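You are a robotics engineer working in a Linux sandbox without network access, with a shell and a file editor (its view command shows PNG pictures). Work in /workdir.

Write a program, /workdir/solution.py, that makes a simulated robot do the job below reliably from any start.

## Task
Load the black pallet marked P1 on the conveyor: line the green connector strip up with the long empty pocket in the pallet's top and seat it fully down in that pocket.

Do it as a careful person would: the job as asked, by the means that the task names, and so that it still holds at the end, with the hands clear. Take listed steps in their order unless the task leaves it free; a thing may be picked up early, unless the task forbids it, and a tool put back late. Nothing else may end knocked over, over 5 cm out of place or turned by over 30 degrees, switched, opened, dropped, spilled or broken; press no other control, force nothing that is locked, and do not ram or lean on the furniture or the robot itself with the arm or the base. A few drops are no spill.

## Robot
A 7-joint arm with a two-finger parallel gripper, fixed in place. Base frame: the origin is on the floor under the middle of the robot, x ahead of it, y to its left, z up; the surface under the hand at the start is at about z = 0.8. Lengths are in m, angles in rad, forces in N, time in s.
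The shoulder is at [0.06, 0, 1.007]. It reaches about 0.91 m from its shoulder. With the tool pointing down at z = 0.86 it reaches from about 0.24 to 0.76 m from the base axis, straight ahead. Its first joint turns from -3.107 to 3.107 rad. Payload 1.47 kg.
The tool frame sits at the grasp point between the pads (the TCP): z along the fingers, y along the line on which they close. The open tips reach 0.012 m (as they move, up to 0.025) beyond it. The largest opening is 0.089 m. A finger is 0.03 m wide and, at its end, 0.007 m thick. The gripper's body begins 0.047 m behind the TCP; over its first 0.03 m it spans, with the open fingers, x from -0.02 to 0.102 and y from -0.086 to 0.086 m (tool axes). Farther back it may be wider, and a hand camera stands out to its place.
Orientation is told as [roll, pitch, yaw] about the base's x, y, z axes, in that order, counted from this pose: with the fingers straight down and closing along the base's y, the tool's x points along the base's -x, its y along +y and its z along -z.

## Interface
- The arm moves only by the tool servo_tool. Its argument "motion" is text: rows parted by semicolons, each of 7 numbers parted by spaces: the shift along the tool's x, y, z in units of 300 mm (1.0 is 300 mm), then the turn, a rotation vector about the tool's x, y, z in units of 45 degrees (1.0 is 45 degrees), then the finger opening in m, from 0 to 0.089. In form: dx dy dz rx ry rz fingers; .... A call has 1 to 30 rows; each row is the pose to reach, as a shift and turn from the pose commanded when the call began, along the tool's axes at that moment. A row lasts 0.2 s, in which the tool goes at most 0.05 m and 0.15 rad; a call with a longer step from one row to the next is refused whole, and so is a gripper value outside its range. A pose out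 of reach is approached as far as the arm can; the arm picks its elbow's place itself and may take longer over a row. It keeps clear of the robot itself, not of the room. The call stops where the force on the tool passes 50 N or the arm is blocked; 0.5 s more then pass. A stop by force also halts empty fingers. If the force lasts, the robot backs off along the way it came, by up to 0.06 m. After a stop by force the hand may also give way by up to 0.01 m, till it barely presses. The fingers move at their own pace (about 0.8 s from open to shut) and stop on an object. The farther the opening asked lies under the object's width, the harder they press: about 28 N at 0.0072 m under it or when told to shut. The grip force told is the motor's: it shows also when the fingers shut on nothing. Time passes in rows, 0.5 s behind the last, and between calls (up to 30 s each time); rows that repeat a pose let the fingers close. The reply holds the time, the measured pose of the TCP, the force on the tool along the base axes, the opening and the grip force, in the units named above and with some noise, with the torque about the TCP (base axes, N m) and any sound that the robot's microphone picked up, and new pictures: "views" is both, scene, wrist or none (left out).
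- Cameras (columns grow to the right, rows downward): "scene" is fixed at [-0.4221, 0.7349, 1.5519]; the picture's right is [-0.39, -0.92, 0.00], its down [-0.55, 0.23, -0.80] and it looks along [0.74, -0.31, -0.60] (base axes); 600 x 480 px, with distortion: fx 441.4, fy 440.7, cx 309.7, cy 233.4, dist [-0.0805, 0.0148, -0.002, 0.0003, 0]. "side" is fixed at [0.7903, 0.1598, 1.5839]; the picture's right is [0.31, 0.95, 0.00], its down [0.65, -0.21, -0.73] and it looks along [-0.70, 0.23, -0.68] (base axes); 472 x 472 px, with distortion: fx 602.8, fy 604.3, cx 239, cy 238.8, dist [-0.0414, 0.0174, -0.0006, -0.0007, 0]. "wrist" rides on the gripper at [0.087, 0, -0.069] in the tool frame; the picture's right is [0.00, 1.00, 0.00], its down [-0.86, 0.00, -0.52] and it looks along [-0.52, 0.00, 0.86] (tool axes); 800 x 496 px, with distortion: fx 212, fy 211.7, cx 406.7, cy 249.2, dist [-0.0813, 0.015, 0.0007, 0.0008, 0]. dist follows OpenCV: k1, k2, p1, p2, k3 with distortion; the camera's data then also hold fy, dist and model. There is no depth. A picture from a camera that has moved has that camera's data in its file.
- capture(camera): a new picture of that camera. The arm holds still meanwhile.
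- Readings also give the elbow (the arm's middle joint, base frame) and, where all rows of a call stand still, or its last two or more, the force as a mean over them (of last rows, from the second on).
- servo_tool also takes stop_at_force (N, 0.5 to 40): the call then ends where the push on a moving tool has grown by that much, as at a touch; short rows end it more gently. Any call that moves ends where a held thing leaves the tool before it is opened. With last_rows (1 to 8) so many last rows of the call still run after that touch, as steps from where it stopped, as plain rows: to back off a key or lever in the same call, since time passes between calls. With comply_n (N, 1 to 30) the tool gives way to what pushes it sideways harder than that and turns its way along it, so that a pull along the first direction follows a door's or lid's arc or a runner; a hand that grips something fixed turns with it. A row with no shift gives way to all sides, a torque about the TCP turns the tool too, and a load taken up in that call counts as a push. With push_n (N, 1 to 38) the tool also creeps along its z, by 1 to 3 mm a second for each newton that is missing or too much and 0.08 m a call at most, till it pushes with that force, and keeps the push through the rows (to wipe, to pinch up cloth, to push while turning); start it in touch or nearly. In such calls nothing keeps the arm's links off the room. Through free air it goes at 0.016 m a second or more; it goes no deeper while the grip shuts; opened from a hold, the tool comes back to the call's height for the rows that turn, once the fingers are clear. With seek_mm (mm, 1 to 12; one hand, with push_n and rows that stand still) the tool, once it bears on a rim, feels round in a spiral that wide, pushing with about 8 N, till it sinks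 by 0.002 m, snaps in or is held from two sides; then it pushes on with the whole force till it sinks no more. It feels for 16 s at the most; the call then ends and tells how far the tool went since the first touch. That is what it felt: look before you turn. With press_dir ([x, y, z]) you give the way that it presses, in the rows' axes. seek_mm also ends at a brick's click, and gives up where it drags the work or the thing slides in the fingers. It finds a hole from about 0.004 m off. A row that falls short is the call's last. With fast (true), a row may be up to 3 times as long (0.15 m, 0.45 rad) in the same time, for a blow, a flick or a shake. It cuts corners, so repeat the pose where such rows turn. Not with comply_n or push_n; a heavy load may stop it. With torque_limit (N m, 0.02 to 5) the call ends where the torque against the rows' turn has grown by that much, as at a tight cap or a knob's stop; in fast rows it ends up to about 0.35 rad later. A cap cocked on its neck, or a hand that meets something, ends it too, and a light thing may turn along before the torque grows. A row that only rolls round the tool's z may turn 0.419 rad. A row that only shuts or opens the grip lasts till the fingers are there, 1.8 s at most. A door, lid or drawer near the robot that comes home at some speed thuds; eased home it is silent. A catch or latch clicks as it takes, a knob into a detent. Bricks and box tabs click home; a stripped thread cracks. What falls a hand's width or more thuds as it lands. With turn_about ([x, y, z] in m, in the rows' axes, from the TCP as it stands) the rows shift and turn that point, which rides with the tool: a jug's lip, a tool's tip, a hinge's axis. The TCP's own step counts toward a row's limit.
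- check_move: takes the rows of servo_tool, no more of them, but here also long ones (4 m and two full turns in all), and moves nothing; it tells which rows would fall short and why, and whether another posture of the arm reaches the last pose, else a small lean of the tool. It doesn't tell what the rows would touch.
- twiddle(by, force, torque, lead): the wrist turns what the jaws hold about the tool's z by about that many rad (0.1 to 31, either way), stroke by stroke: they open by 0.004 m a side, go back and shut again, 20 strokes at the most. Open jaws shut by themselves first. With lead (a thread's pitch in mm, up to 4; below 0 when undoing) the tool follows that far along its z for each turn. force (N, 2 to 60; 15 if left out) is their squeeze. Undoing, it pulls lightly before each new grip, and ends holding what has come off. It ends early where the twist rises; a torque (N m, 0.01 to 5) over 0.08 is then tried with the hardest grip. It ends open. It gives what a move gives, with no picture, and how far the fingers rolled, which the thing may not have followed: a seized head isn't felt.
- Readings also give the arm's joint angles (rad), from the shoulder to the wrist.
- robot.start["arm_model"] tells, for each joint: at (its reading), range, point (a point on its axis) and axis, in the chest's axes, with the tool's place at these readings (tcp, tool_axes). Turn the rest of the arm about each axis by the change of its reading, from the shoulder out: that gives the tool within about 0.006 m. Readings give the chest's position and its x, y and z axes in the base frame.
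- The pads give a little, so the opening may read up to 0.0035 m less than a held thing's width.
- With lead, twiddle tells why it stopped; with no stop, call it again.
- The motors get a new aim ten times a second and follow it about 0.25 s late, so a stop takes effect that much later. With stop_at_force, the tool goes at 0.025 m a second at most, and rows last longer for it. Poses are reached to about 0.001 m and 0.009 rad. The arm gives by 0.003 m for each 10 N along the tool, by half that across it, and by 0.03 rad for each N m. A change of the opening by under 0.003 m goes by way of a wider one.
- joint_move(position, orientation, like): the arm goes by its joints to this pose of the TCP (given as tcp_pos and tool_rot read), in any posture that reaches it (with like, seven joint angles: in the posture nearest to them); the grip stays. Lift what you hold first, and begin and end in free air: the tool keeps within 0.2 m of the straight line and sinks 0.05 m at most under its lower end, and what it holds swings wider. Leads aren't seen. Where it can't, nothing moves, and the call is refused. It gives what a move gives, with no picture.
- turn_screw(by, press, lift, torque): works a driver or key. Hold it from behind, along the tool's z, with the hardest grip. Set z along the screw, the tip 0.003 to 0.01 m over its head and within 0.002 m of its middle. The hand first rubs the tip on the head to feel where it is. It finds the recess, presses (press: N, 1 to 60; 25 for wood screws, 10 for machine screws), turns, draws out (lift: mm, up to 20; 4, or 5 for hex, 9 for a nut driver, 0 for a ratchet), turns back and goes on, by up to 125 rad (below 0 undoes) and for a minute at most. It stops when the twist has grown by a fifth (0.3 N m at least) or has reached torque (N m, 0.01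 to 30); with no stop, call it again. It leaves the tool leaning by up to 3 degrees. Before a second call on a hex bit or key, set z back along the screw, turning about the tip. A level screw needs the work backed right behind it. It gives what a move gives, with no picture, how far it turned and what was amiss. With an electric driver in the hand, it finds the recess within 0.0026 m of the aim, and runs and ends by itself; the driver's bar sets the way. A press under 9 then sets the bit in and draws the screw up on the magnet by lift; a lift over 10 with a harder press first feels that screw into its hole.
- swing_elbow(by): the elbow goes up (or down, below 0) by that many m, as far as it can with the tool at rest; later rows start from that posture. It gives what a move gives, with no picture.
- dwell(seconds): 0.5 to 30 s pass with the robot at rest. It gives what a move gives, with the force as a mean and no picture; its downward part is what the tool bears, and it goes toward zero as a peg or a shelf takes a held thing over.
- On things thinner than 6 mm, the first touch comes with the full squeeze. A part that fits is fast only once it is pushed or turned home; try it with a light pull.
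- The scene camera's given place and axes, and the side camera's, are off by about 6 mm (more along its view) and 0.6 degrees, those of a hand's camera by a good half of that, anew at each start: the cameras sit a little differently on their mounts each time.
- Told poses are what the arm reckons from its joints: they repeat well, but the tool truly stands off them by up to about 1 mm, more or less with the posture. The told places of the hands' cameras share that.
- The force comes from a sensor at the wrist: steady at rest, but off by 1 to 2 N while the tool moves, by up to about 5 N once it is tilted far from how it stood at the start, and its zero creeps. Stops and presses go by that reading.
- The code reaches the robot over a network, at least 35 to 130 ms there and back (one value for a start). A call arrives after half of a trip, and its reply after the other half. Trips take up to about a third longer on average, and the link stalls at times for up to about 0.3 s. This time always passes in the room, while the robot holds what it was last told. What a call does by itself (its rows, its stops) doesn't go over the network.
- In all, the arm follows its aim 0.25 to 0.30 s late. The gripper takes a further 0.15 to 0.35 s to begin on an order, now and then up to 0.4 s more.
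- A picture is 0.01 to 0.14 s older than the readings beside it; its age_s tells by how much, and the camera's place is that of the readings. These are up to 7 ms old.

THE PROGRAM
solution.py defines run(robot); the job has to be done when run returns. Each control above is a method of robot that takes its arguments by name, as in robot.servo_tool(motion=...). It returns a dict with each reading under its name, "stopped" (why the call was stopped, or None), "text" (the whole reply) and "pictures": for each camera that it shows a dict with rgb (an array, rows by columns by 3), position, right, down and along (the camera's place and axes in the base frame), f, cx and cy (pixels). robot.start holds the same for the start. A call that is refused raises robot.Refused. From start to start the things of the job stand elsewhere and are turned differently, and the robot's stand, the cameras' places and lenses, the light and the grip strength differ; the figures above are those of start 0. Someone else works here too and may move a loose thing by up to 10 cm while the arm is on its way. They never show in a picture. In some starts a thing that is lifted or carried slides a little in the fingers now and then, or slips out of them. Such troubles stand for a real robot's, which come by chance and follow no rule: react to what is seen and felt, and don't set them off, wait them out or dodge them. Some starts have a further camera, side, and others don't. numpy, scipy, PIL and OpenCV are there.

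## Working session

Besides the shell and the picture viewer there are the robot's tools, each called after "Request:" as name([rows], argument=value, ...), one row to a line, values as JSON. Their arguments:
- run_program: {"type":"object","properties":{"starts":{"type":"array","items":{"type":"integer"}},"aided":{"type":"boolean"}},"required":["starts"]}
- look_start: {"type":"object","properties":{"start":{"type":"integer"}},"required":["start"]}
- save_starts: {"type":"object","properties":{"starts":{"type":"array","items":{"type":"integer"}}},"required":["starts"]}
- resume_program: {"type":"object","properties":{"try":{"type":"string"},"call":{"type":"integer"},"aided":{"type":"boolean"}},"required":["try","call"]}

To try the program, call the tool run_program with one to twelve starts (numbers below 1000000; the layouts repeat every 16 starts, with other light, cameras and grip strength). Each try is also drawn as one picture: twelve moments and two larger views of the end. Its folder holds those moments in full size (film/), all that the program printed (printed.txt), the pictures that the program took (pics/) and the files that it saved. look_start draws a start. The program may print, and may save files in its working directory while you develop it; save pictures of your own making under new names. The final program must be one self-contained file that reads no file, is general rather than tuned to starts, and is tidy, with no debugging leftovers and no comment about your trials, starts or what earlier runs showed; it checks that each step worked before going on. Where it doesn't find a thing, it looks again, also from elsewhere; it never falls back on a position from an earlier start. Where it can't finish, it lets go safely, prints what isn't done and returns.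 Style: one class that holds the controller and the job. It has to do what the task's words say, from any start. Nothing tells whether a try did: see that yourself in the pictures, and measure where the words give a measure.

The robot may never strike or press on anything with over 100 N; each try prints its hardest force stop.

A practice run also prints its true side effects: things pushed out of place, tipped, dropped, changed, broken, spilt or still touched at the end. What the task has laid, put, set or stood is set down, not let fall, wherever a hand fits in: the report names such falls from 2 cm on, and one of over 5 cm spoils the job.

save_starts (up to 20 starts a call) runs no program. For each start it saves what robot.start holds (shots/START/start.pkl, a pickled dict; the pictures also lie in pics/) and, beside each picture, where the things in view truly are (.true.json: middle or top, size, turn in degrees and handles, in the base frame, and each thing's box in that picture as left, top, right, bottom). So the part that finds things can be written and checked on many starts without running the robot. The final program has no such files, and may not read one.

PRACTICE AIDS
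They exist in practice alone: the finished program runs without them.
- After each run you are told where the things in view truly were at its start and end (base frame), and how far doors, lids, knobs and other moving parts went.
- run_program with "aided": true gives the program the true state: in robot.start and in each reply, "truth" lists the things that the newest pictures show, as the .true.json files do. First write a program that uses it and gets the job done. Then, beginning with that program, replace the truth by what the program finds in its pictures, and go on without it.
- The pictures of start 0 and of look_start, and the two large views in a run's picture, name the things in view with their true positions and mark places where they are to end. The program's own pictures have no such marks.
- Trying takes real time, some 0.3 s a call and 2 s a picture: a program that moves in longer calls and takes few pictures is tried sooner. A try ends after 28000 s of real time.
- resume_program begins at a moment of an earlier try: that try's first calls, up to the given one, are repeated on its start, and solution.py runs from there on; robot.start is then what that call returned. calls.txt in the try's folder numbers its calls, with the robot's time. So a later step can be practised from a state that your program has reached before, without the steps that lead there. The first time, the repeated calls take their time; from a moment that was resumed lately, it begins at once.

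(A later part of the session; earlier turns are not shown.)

View /tmp/m_scene0.png

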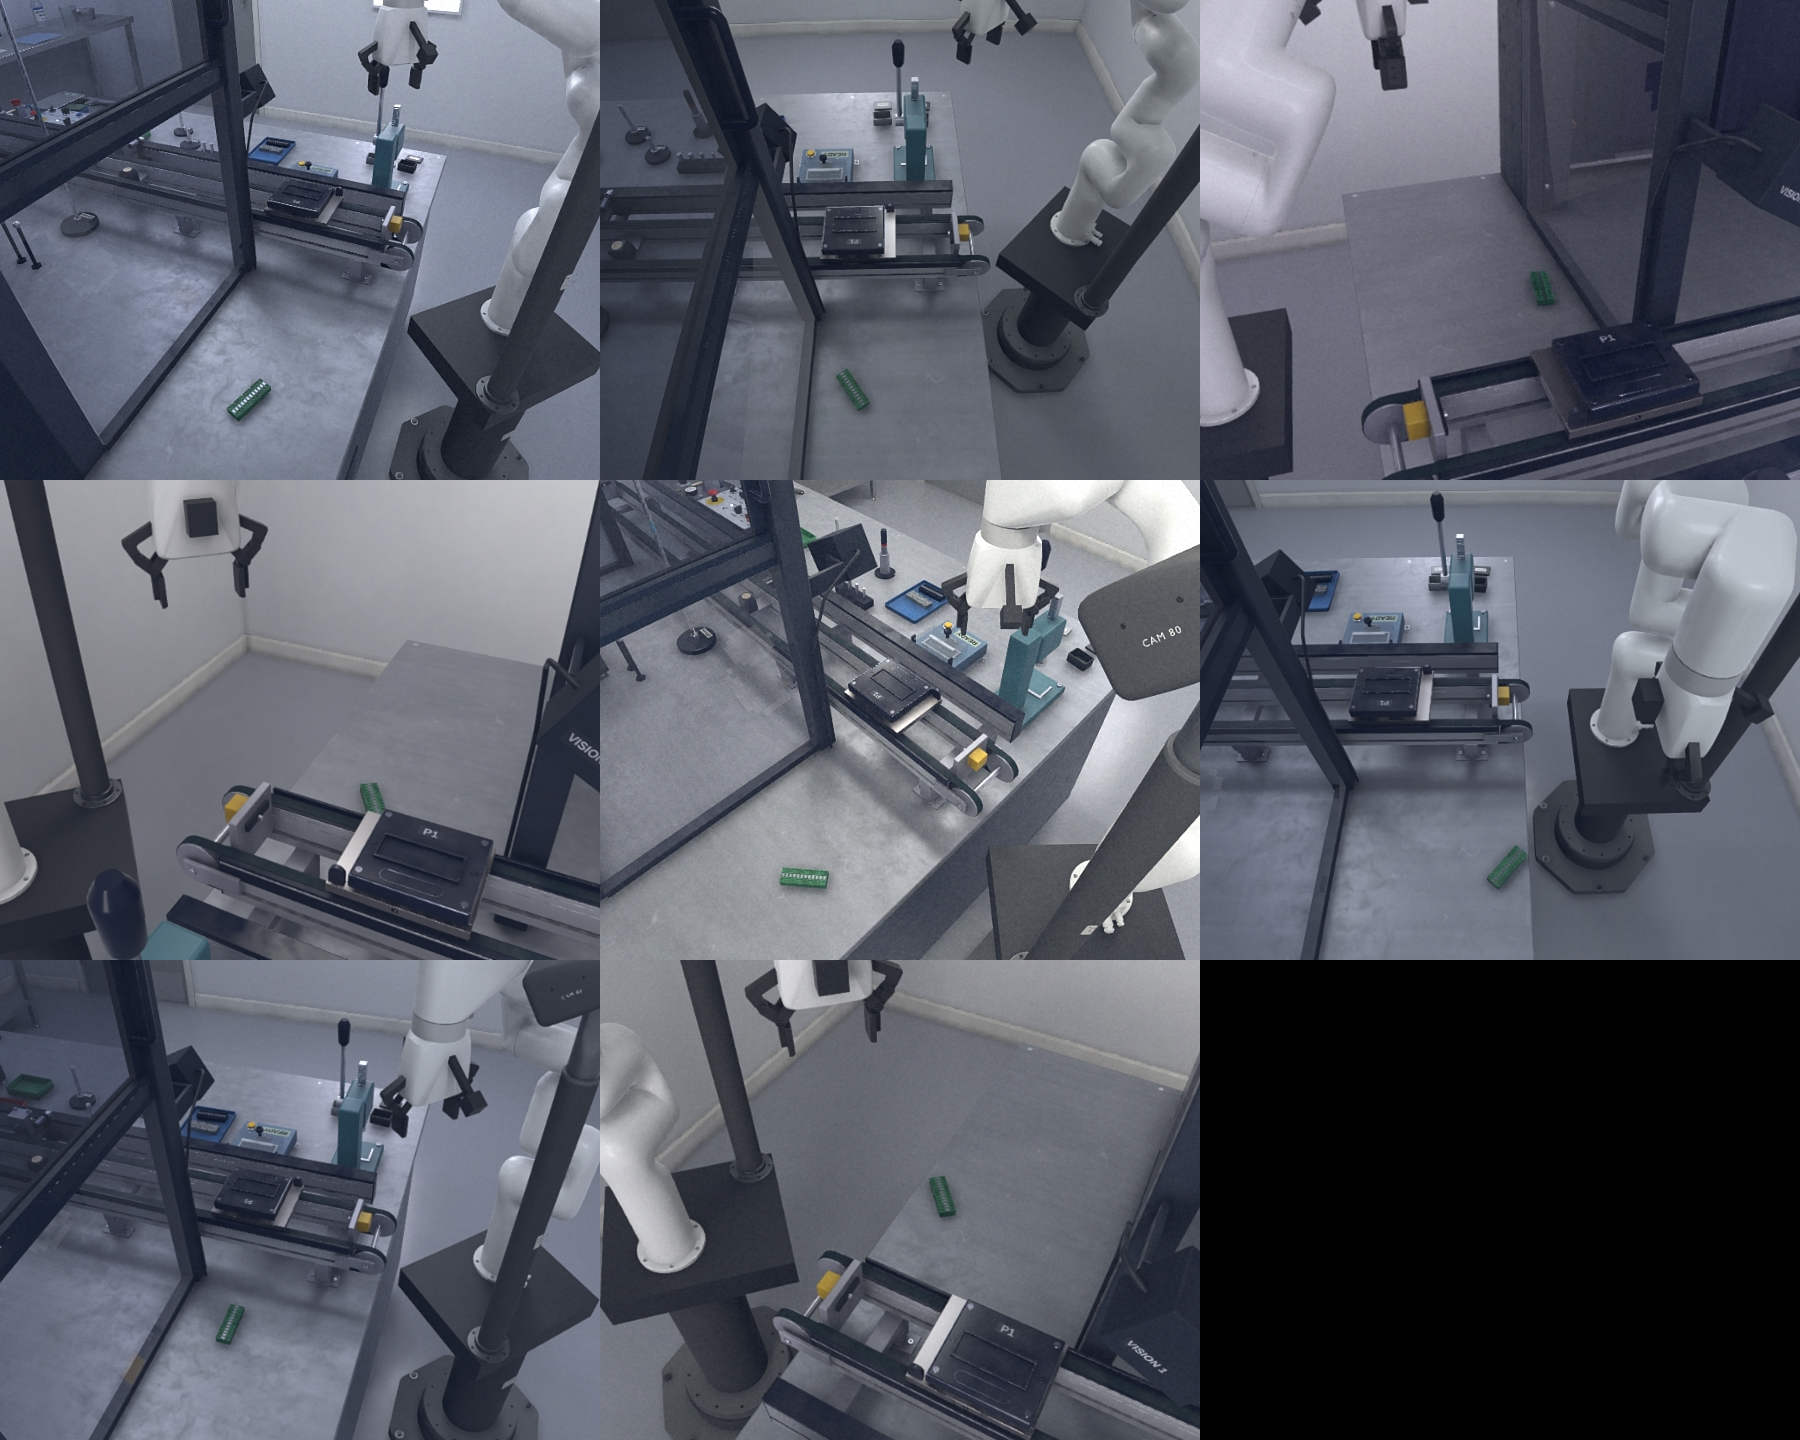

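View /tmp/m_scene1.png

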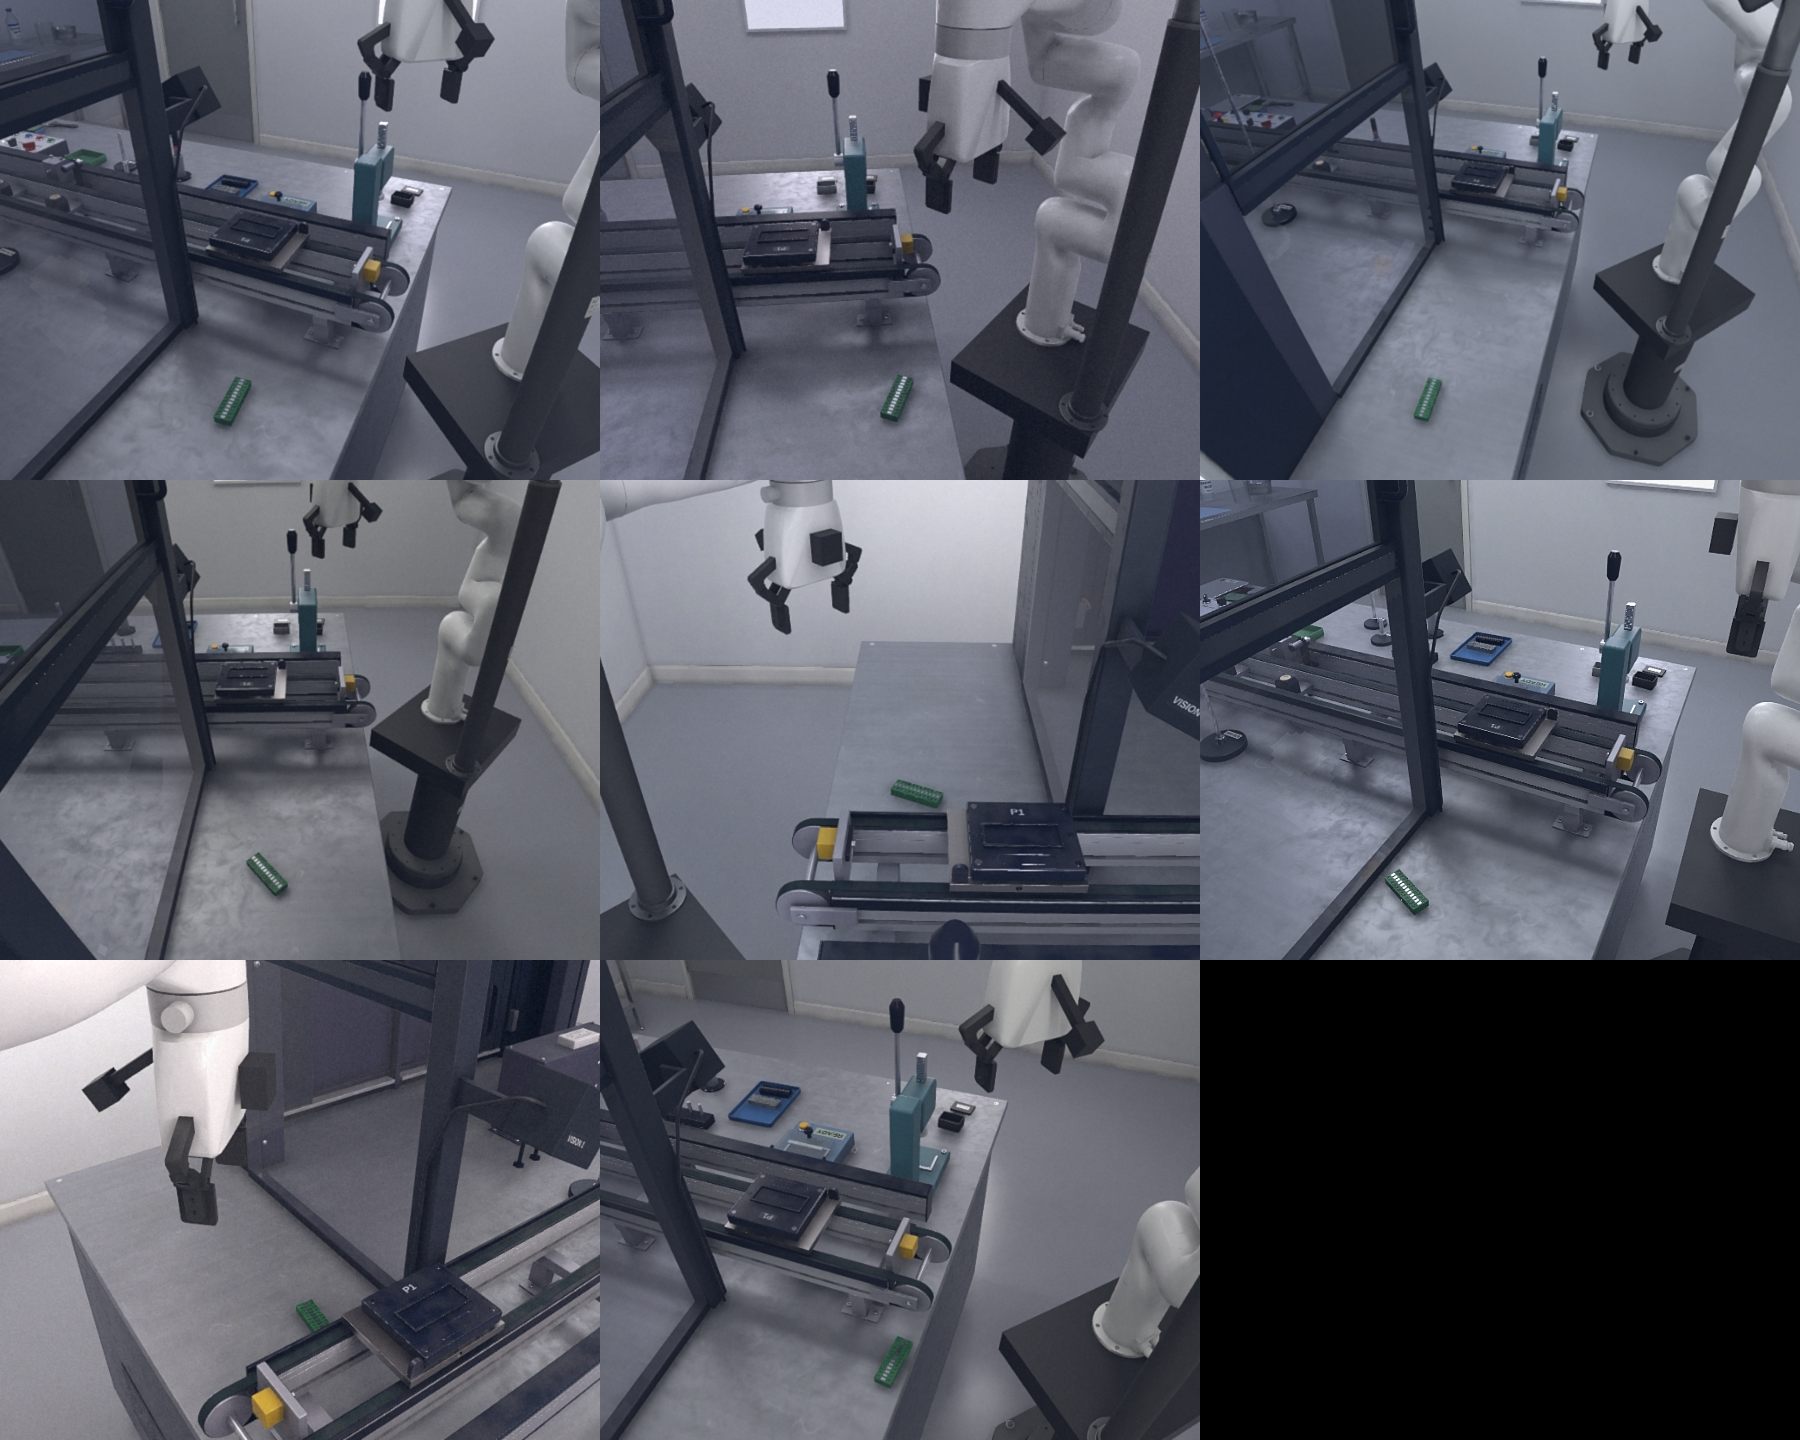

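View /tmp/m_wrist0.png

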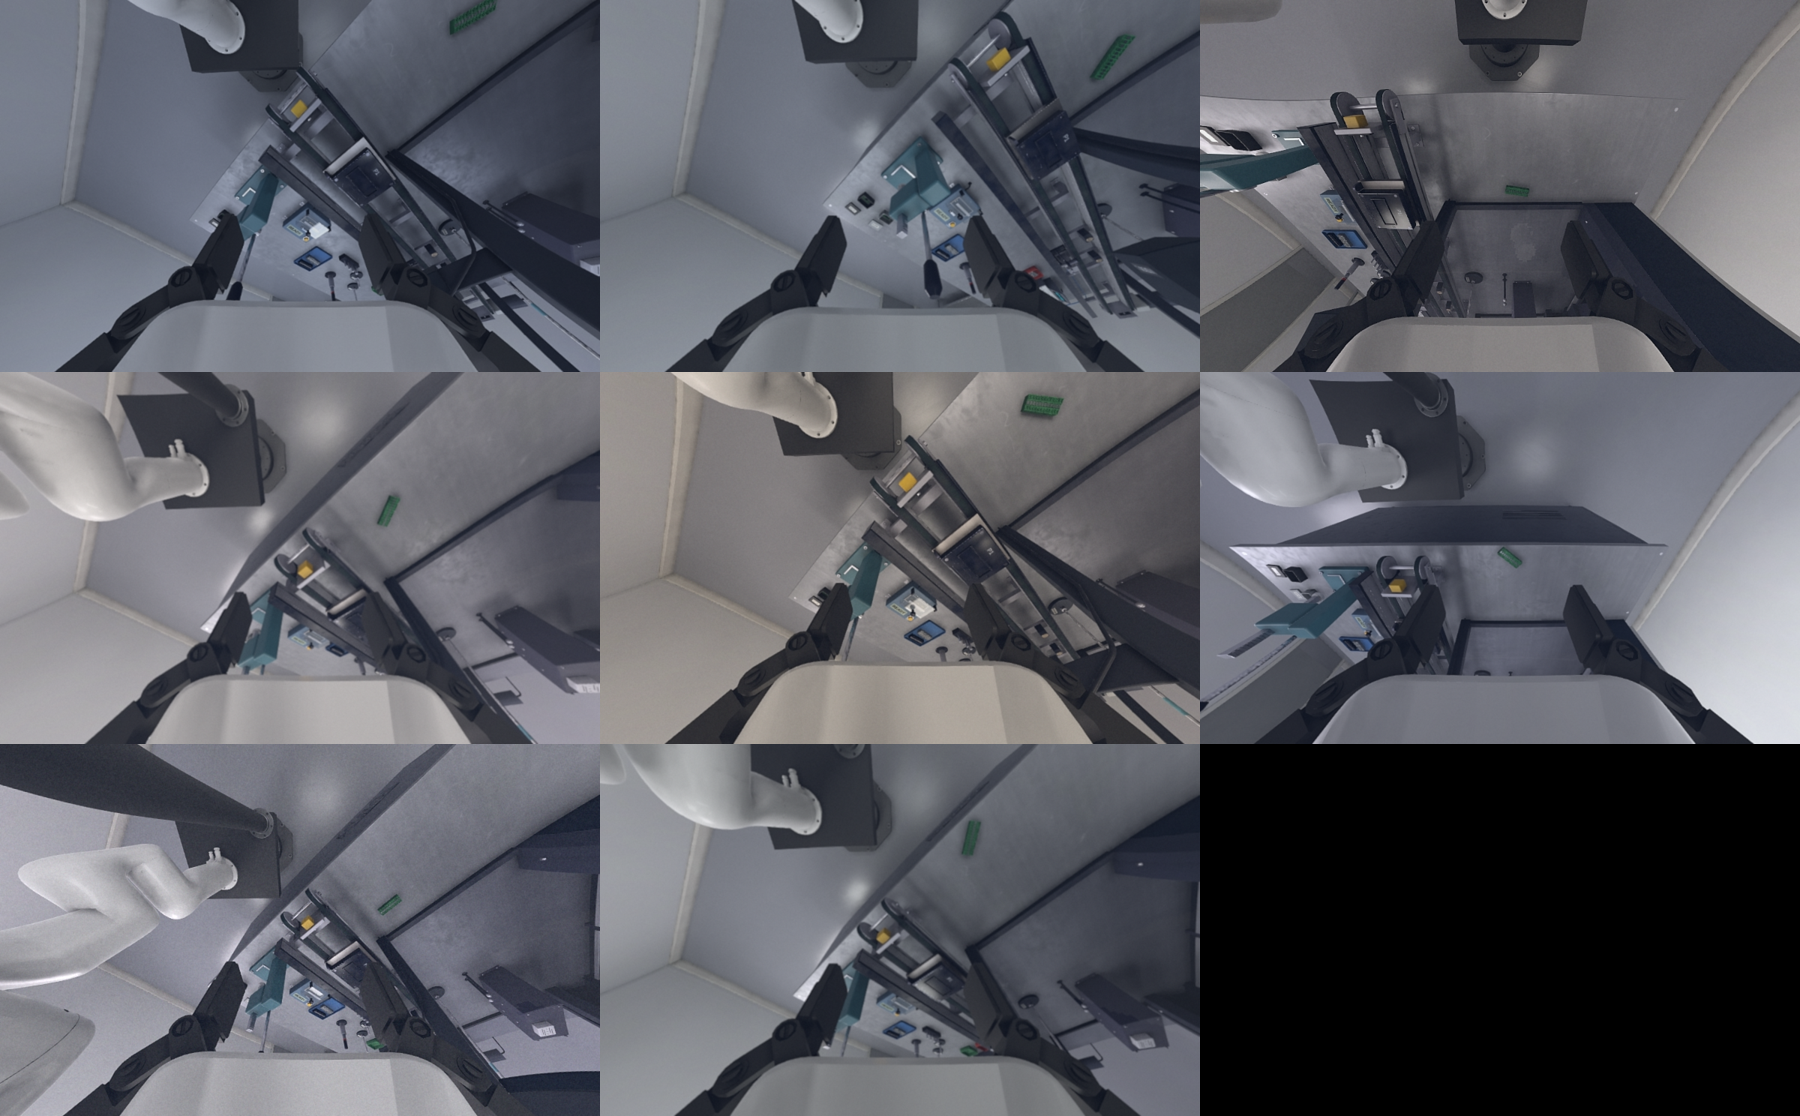

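View /tmp/m_side0.png

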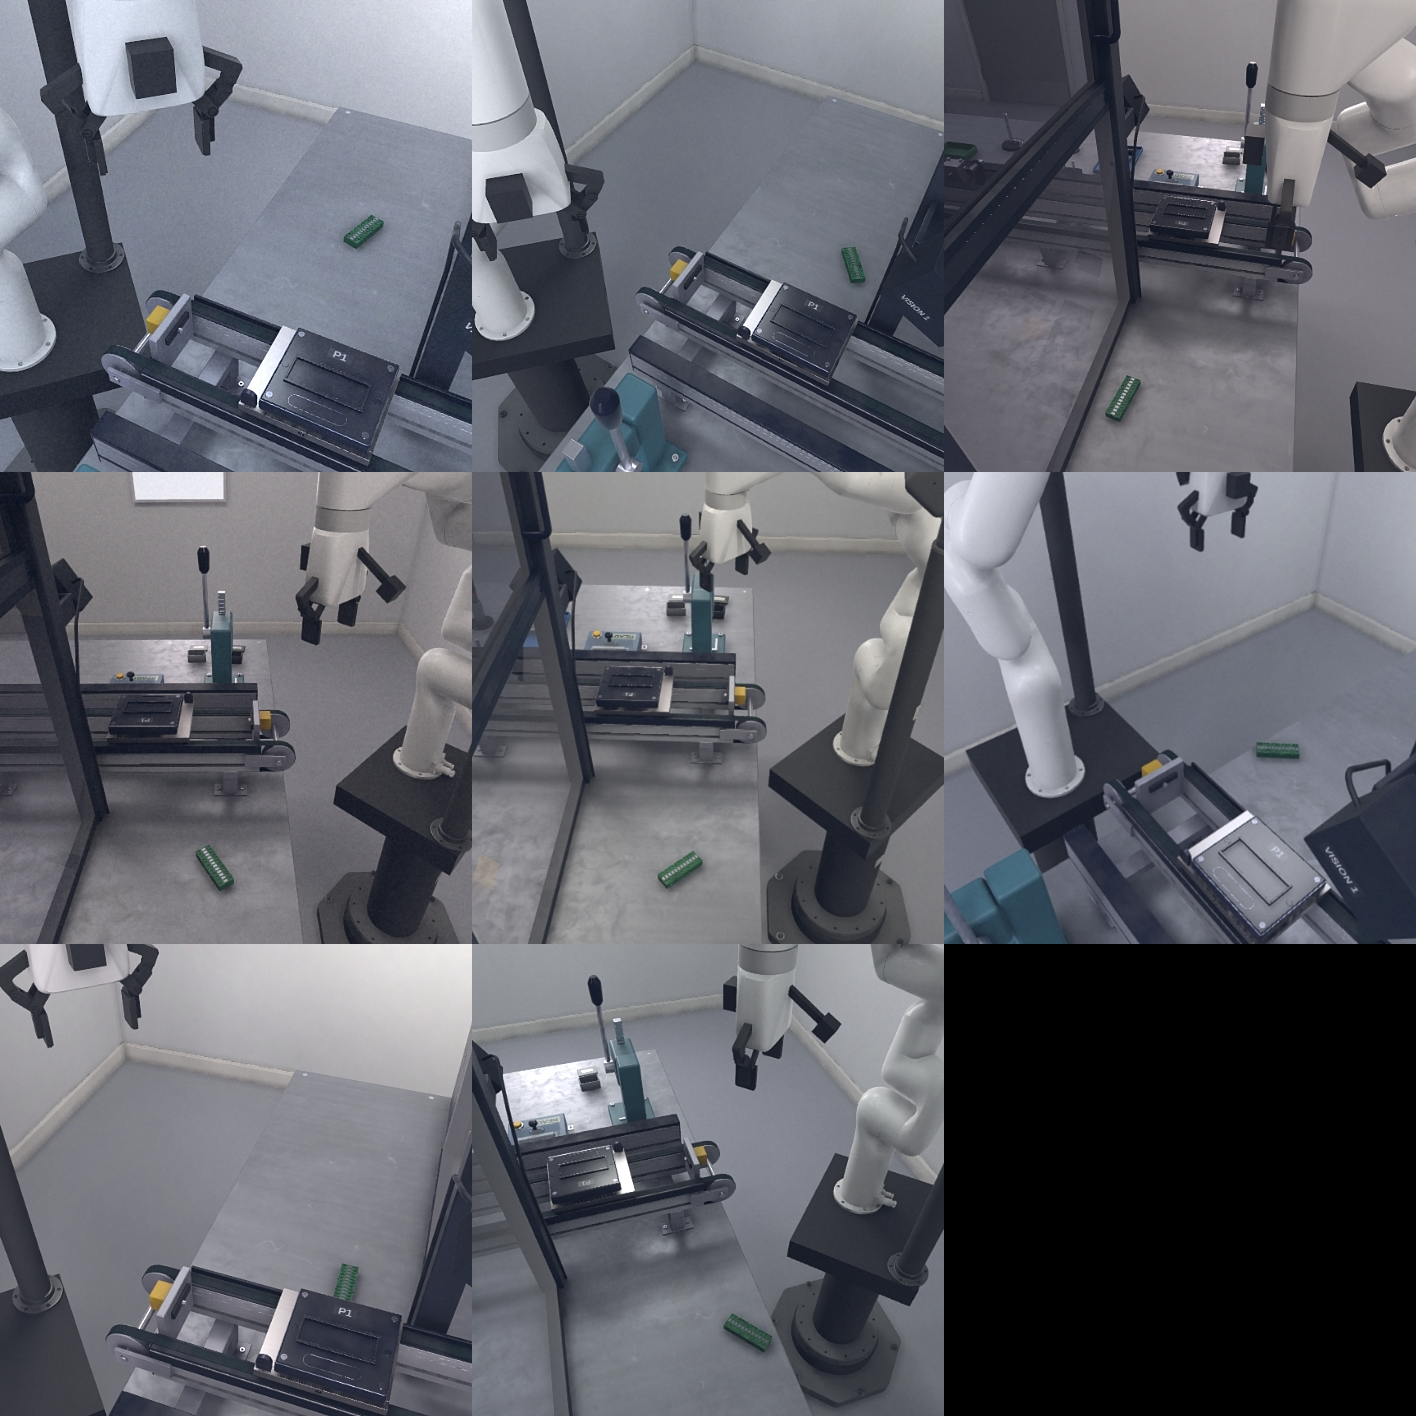

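```bash
cd /workdir; cat > dev.py <<'E'
import pickle,json,glob,numpy as np,cv2
def load(i):
    s=pickle.load(open(f'shots/{i}/start.pkl','rb'))
    th={}
    for f in glob.glob(f'shots/{i}/pics/*.true.json'):
        for t in json.load(open(f))['things']:
            th.setdefault(t['name'],t)
    return s,th
def cell(th):
    p=th['P1 pocket']; a=np.radians(p['yaw'])
    R=np.array([[np.cos(a),-np.sin(a),0],[np.sin(a),np.cos(a),0],[0,0,1]])
    o=np.array(p['top']).copy(); o[2]=0
    return o,R
def proj(c,P):
    P=np.asarray(P,float); d=P-np.array(c['position'])
    x=d@np.array(c['right']);y=d@np.array(c['down']);z=d@np.array(c['along'])
    x=x/z;y=y/z;r2=x*x+y*y;k1,k2,p1,p2,k3=c['dist']
    g=1+k1*r2+k2*r2**2+k3*r2**3
    xd=x*g+2*p1*x*y+p2*(r2+2*x*x); yd=y*g+p1*(r2+2*y*y)+2*p2*x*y
    return np.stack([c['f']*xd+c['cx'],c['fy']*yd+c['cy']],-1)
def ray(c,px):
    K=np.array([[c['f'],0,c['cx']],[0,c['fy'],c['cy']],[0,0,1]])
    n=cv2.undistortPointsIter(np.array(px,float).reshape(-1,1,2),K,np.array(c['dist'],float),None,None,(3,50,1e-9)).reshape(-1,2)
    d=n[:,:1]*np.array(c['right'])+n[:,1:]*np.array(c['down'])+np.array(c['along'])
    return d/np.linalg.norm(d,axis=1,keepdims=True)
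def ortho(c,o,R,z,ur,vr,res):
    u=np.arange(ur[0],ur[1],res);v=np.arange(vr[1],vr[0],-res)
    U,V=np.meshgrid(u,v)
    P=o+U[...,None]*R[:,0]+V[...,None]*R[:,1]; P[...,2]=z
    m=proj(c,P).astype(np.float32)
    return cv2.remap(np.ascontiguousarray(c['rgb']),m[...,0],m[...,1],cv2.INTER_CUBIC)
E
python3 -c "
from dev import *
from PIL import Image
ims=[]
for i in range(16):
    s,th=load(i);o,R=cell(th)
    st=th['connector strip']
    print(i,'strip',np.round((st['centre']-o)@R,3),(st['yaw']-th['P1 pocket']['yaw']+90)%180-90,'robot',np.round((np.array([.06,0,0])-o)@R,3),'tcp',np.round((s['tcp_pos']-o)@R,3), 'r strip',np.hypot(st['centre'][0]-.06,st['centre'][1]).round(3),'r pocket',np.hypot(o[0]-.06,o[1]).round(3),th['P1 pocket']['yaw'])
    ims.append([ortho(s['pictures'][c],o,R,0.98,(-.12,.12),(-.1,.1),.001) for c in ['scene','side','wrist']])
rows=[np.hstack(ims[i]+ims[i+8]) for i in range(8)]
Image.fromarray(np.vstack(rows)).save('/tmp/o.png')
"
```

```text
0 strip [-0.083  0.469  0.807] 72.0 robot [-0.544 -0.001  0.   ] tcp [-0.193 -0.025  1.269] r strip 0.659 r pocket 0.544 45.0
1 strip [0.009 0.308 0.807] -55.0 robot [-0.595 -0.151  0.   ] tcp [-0.265 -0.228  1.266] r strip 0.759 r pocket 0.614 45.0
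2 strip [0.041 0.388 0.807] 80.0 robot [-0.528  0.341  0.   ] tcp [-0.196  0.339  1.245] r strip 0.571 r pocket 0.629 0.0
3 strip [-0.141  0.258  0.807] -58.0 robot [-0.646 -0.101  0.   ] tcp [-0.332  0.103  1.203] r strip 0.62 r pocket 0.653 45.0
4 strip [-0.129  0.361  0.807] 41.0 robot [-0.545 -0.052  0.   ] tcp [-0.2   -0.035  1.226] r strip 0.586 r pocket 0.548 45.0
5 strip [-0.242  0.321  0.807] 48.0 robot [-0.527 -0.059  0.   ] tcp [-0.436  0.302  1.209] r strip 0.475 r pocket 0.53 0.0
6 strip [-0.018  0.23   0.807] -89.0 robot [-0.544 -0.151  0.   ] tcp [-0.337  0.092  1.296] r strip 0.65 r pocket 0.565 45.0
7 strip [-0.232  0.348  0.807] -50.0 robot [-0.646  0.049  0.   ] tcp [-0.301  0.15   1.249] r strip 0.51 r pocket 0.647 45.0
8 strip [-0.088  0.26   0.807] -83.0 robot [-0.545 -0.101  0.   ] tcp [-0.3    0.082  1.298] r strip 0.583 r pocket 0.554 45.0
9 strip [-0.199  0.267  0.807] 66.0 robot [-0.545  0.049  0.   ] tcp [-0.275  0.326  1.234] r strip 0.409 r pocket 0.547 45.0
10 strip [-0.08   0.607  0.807] -87.0 robot [-0.595 -0.001  0.   ] tcp [-0.338 -0.072  1.306] r strip 0.798 r pocket 0.595 45.0
11 strip [-0.059  0.419  0.807] -49.0 robot [-0.544 -0.151  0.   ] tcp [-0.199 -0.061  1.256] r strip 0.749 r pocket 0.565 45.0
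12 strip [-0.131  0.279  0.807] -24.0 robot [-0.544 -0.151  0.   ] tcp [-0.274  0.218  1.176] r strip 0.597 r pocket 0.565 45.0
13 strip [0.033 0.322 0.807] -24.0 robot [-0.478 -0.109  0.   ] tcp [-0.382  0.171  1.3  ] r strip 0.668 r pocket 0.49 0.0
14 strip [-0.037  0.199  0.807] 83.0 robot [-0.595 -0.001  0.   ] tcp [-0.247  0.064  1.227] r strip 0.594 r pocket 0.595 45.0
15 strip [-0.259  0.139  0.807] 83.0 robot [-0.646 -0.101  0.   ] tcp [-0.371 -0.018  1.298] r strip 0.455 r pocket 0.653 45.0
```

View /tmp/o.png

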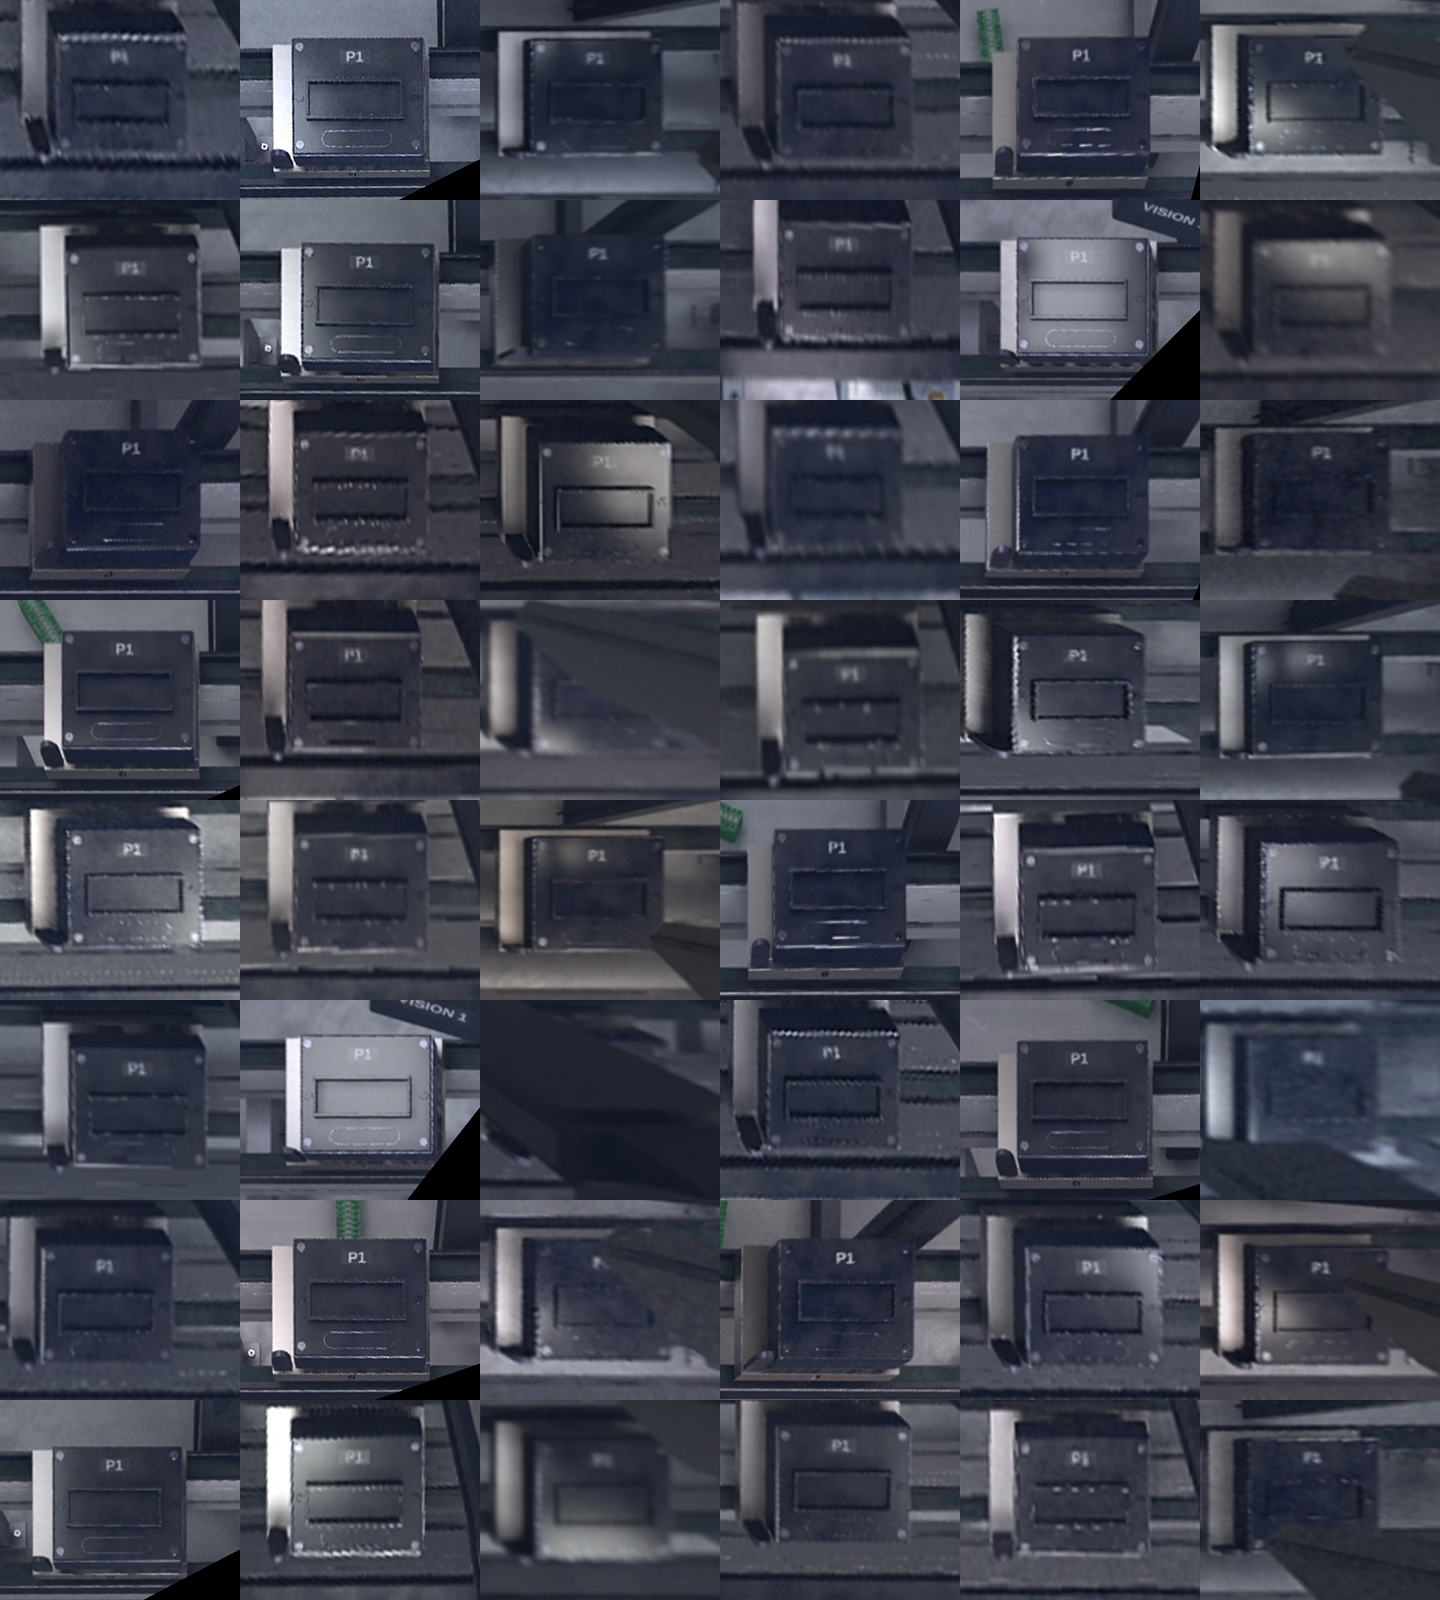

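```bash
cd /workdir; python3 -c "
from dev import *
from PIL import Image
ims=[]
for i,c in [(1,'scene'),(4,'scene'),(5,'scene'),(2,'wrist'),(12,'scene'),(14,'scene')]:
    s,th=load(i);o,R=cell(th)
    im=ortho(s['pictures'][c],o,R,0.8,(-.5,.5),(-.5,.9),.002)
    im=np.clip(im*1.5,0,255).astype(np.uint8)
    for u in np.arange(-.5,.5,.1):
        x=int((u+.5)/.002); cv2.line(im,(x,0),(x,700),(255,255,0) if abs(u)>.01 else (255,0,0),1)
    for v in np.arange(-.5,.9,.1):
        y=int((.9-v)/.002); cv2.line(im,(0,y),(500,y),(255,255,0) if abs(v)>.01 else (255,0,0),1)
    ims.append(im)
Image.fromarray(np.vstack([np.hstack(ims[:3]),np.hstack(ims[3:])])).save('/tmp/o.png')
"
```

```text
(no output)
```

View /tmp/o.png

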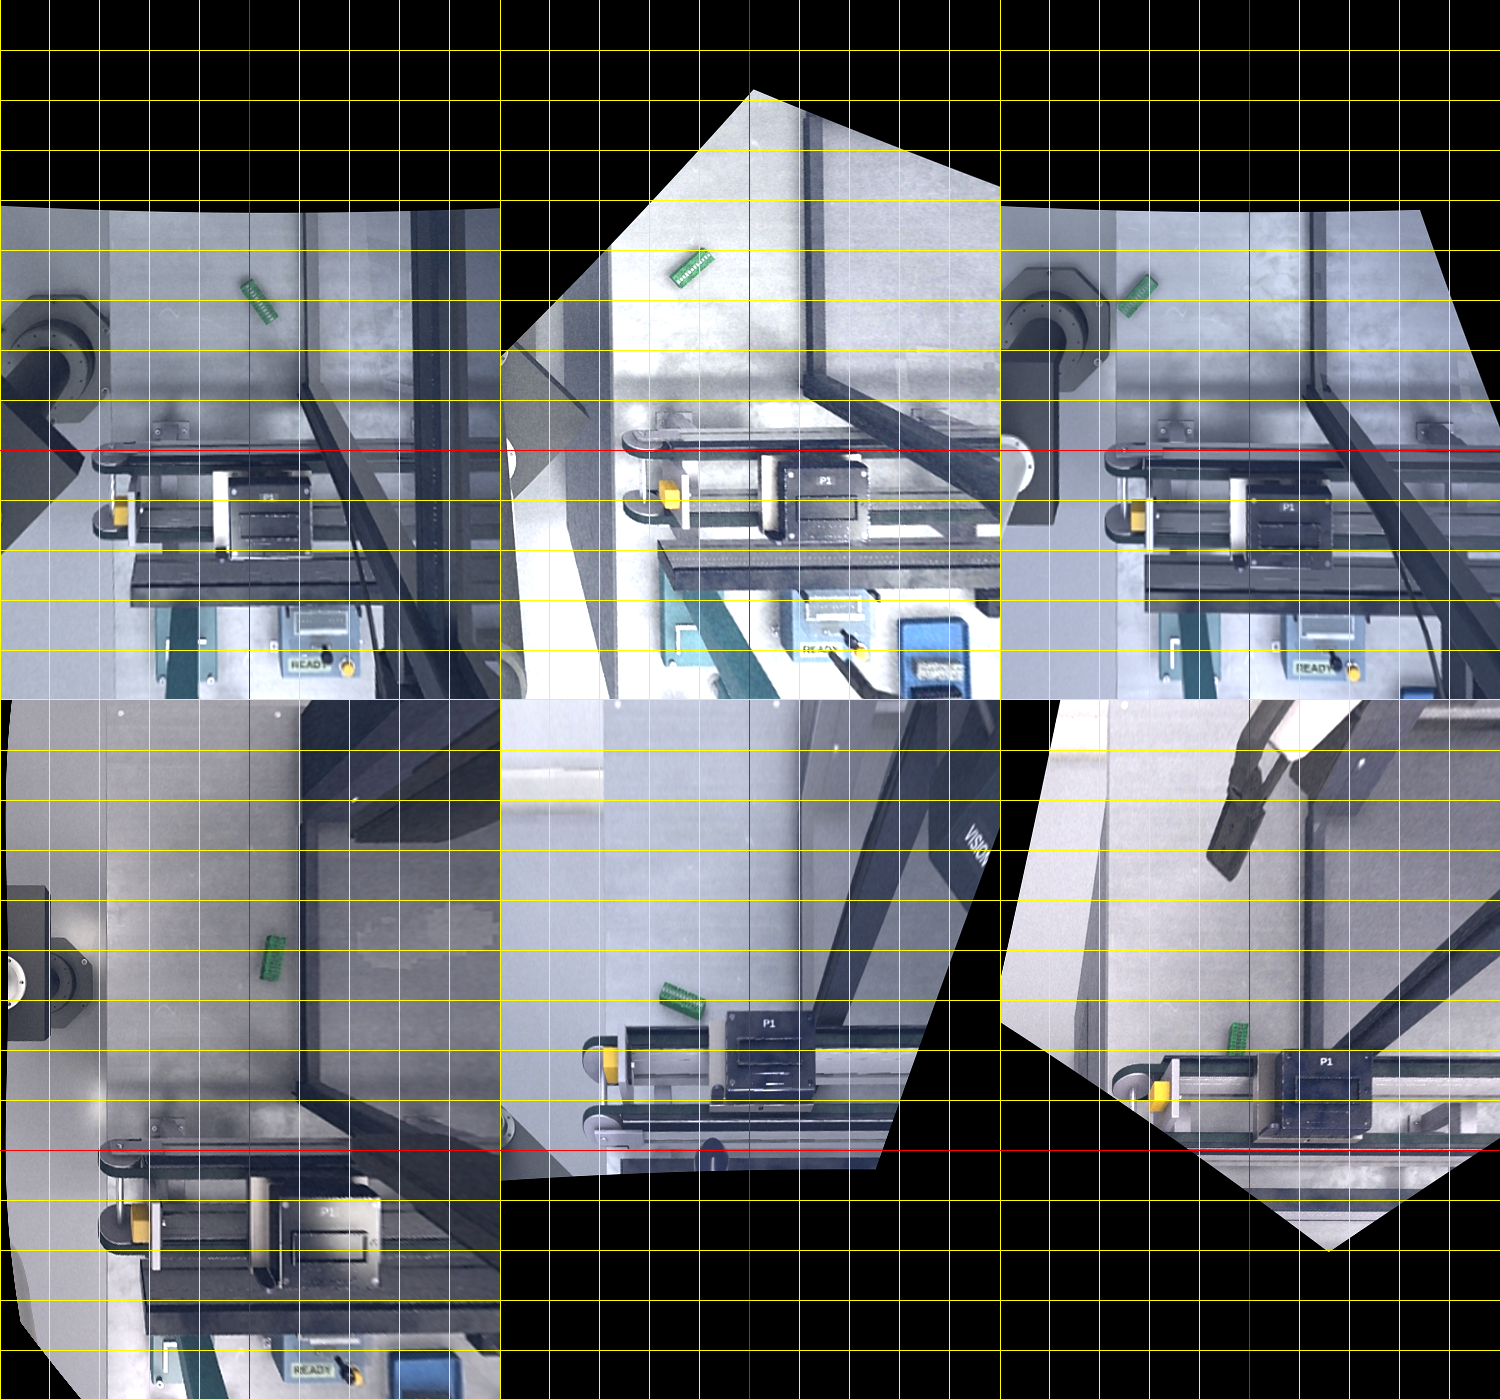

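```bash
cd /workdir; python3 -c "
from dev import *
from PIL import Image
def crop(i,c,x0,y0,w,h,k):
    s,th=load(i);im=s['pictures'][c]['rgb']
    im=(255*(im/255.)**0.55).astype(np.uint8)
    im=cv2.copyMakeBorder(im,0,300,0,300,0)
    im=cv2.resize(im[y0:y0+h,x0:x0+w],None,fx=k,fy=k,interpolation=cv2.INTER_CUBIC)
    for x in range((x0//20+1)*20,x0+w,20):
        X=int((x-x0+.5)*k);cv2.line(im,(X,0),(X,8),(255,255,0));cv2.putText(im,str(x),(X-10,20),0,.35,(255,255,0))
    for y in range((y0//20+1)*20,y0+h,20):
        Y=int((y-y0+.5)*k);cv2.line(im,(0,Y),(8,Y),(255,255,0));cv2.putText(im,str(y),(10,Y+4),0,.35,(255,255,0))
    return im
a=[crop(14,'scene',400,20,200,220,3),crop(5,'side',272,250,200,220,3),crop(4,'scene',130,0,200,220,3),crop(15,'scene',0,20,200,220,3),crop(7,'scene',400,220,200,220,3),crop(1,'scene',50,20,200,220,3)]
Image.fromarray(np.vstack([np.hstack(a[:3]),np.hstack(a[3:])])).save('/tmp/o.png')
"
```

```text
(no output)
```

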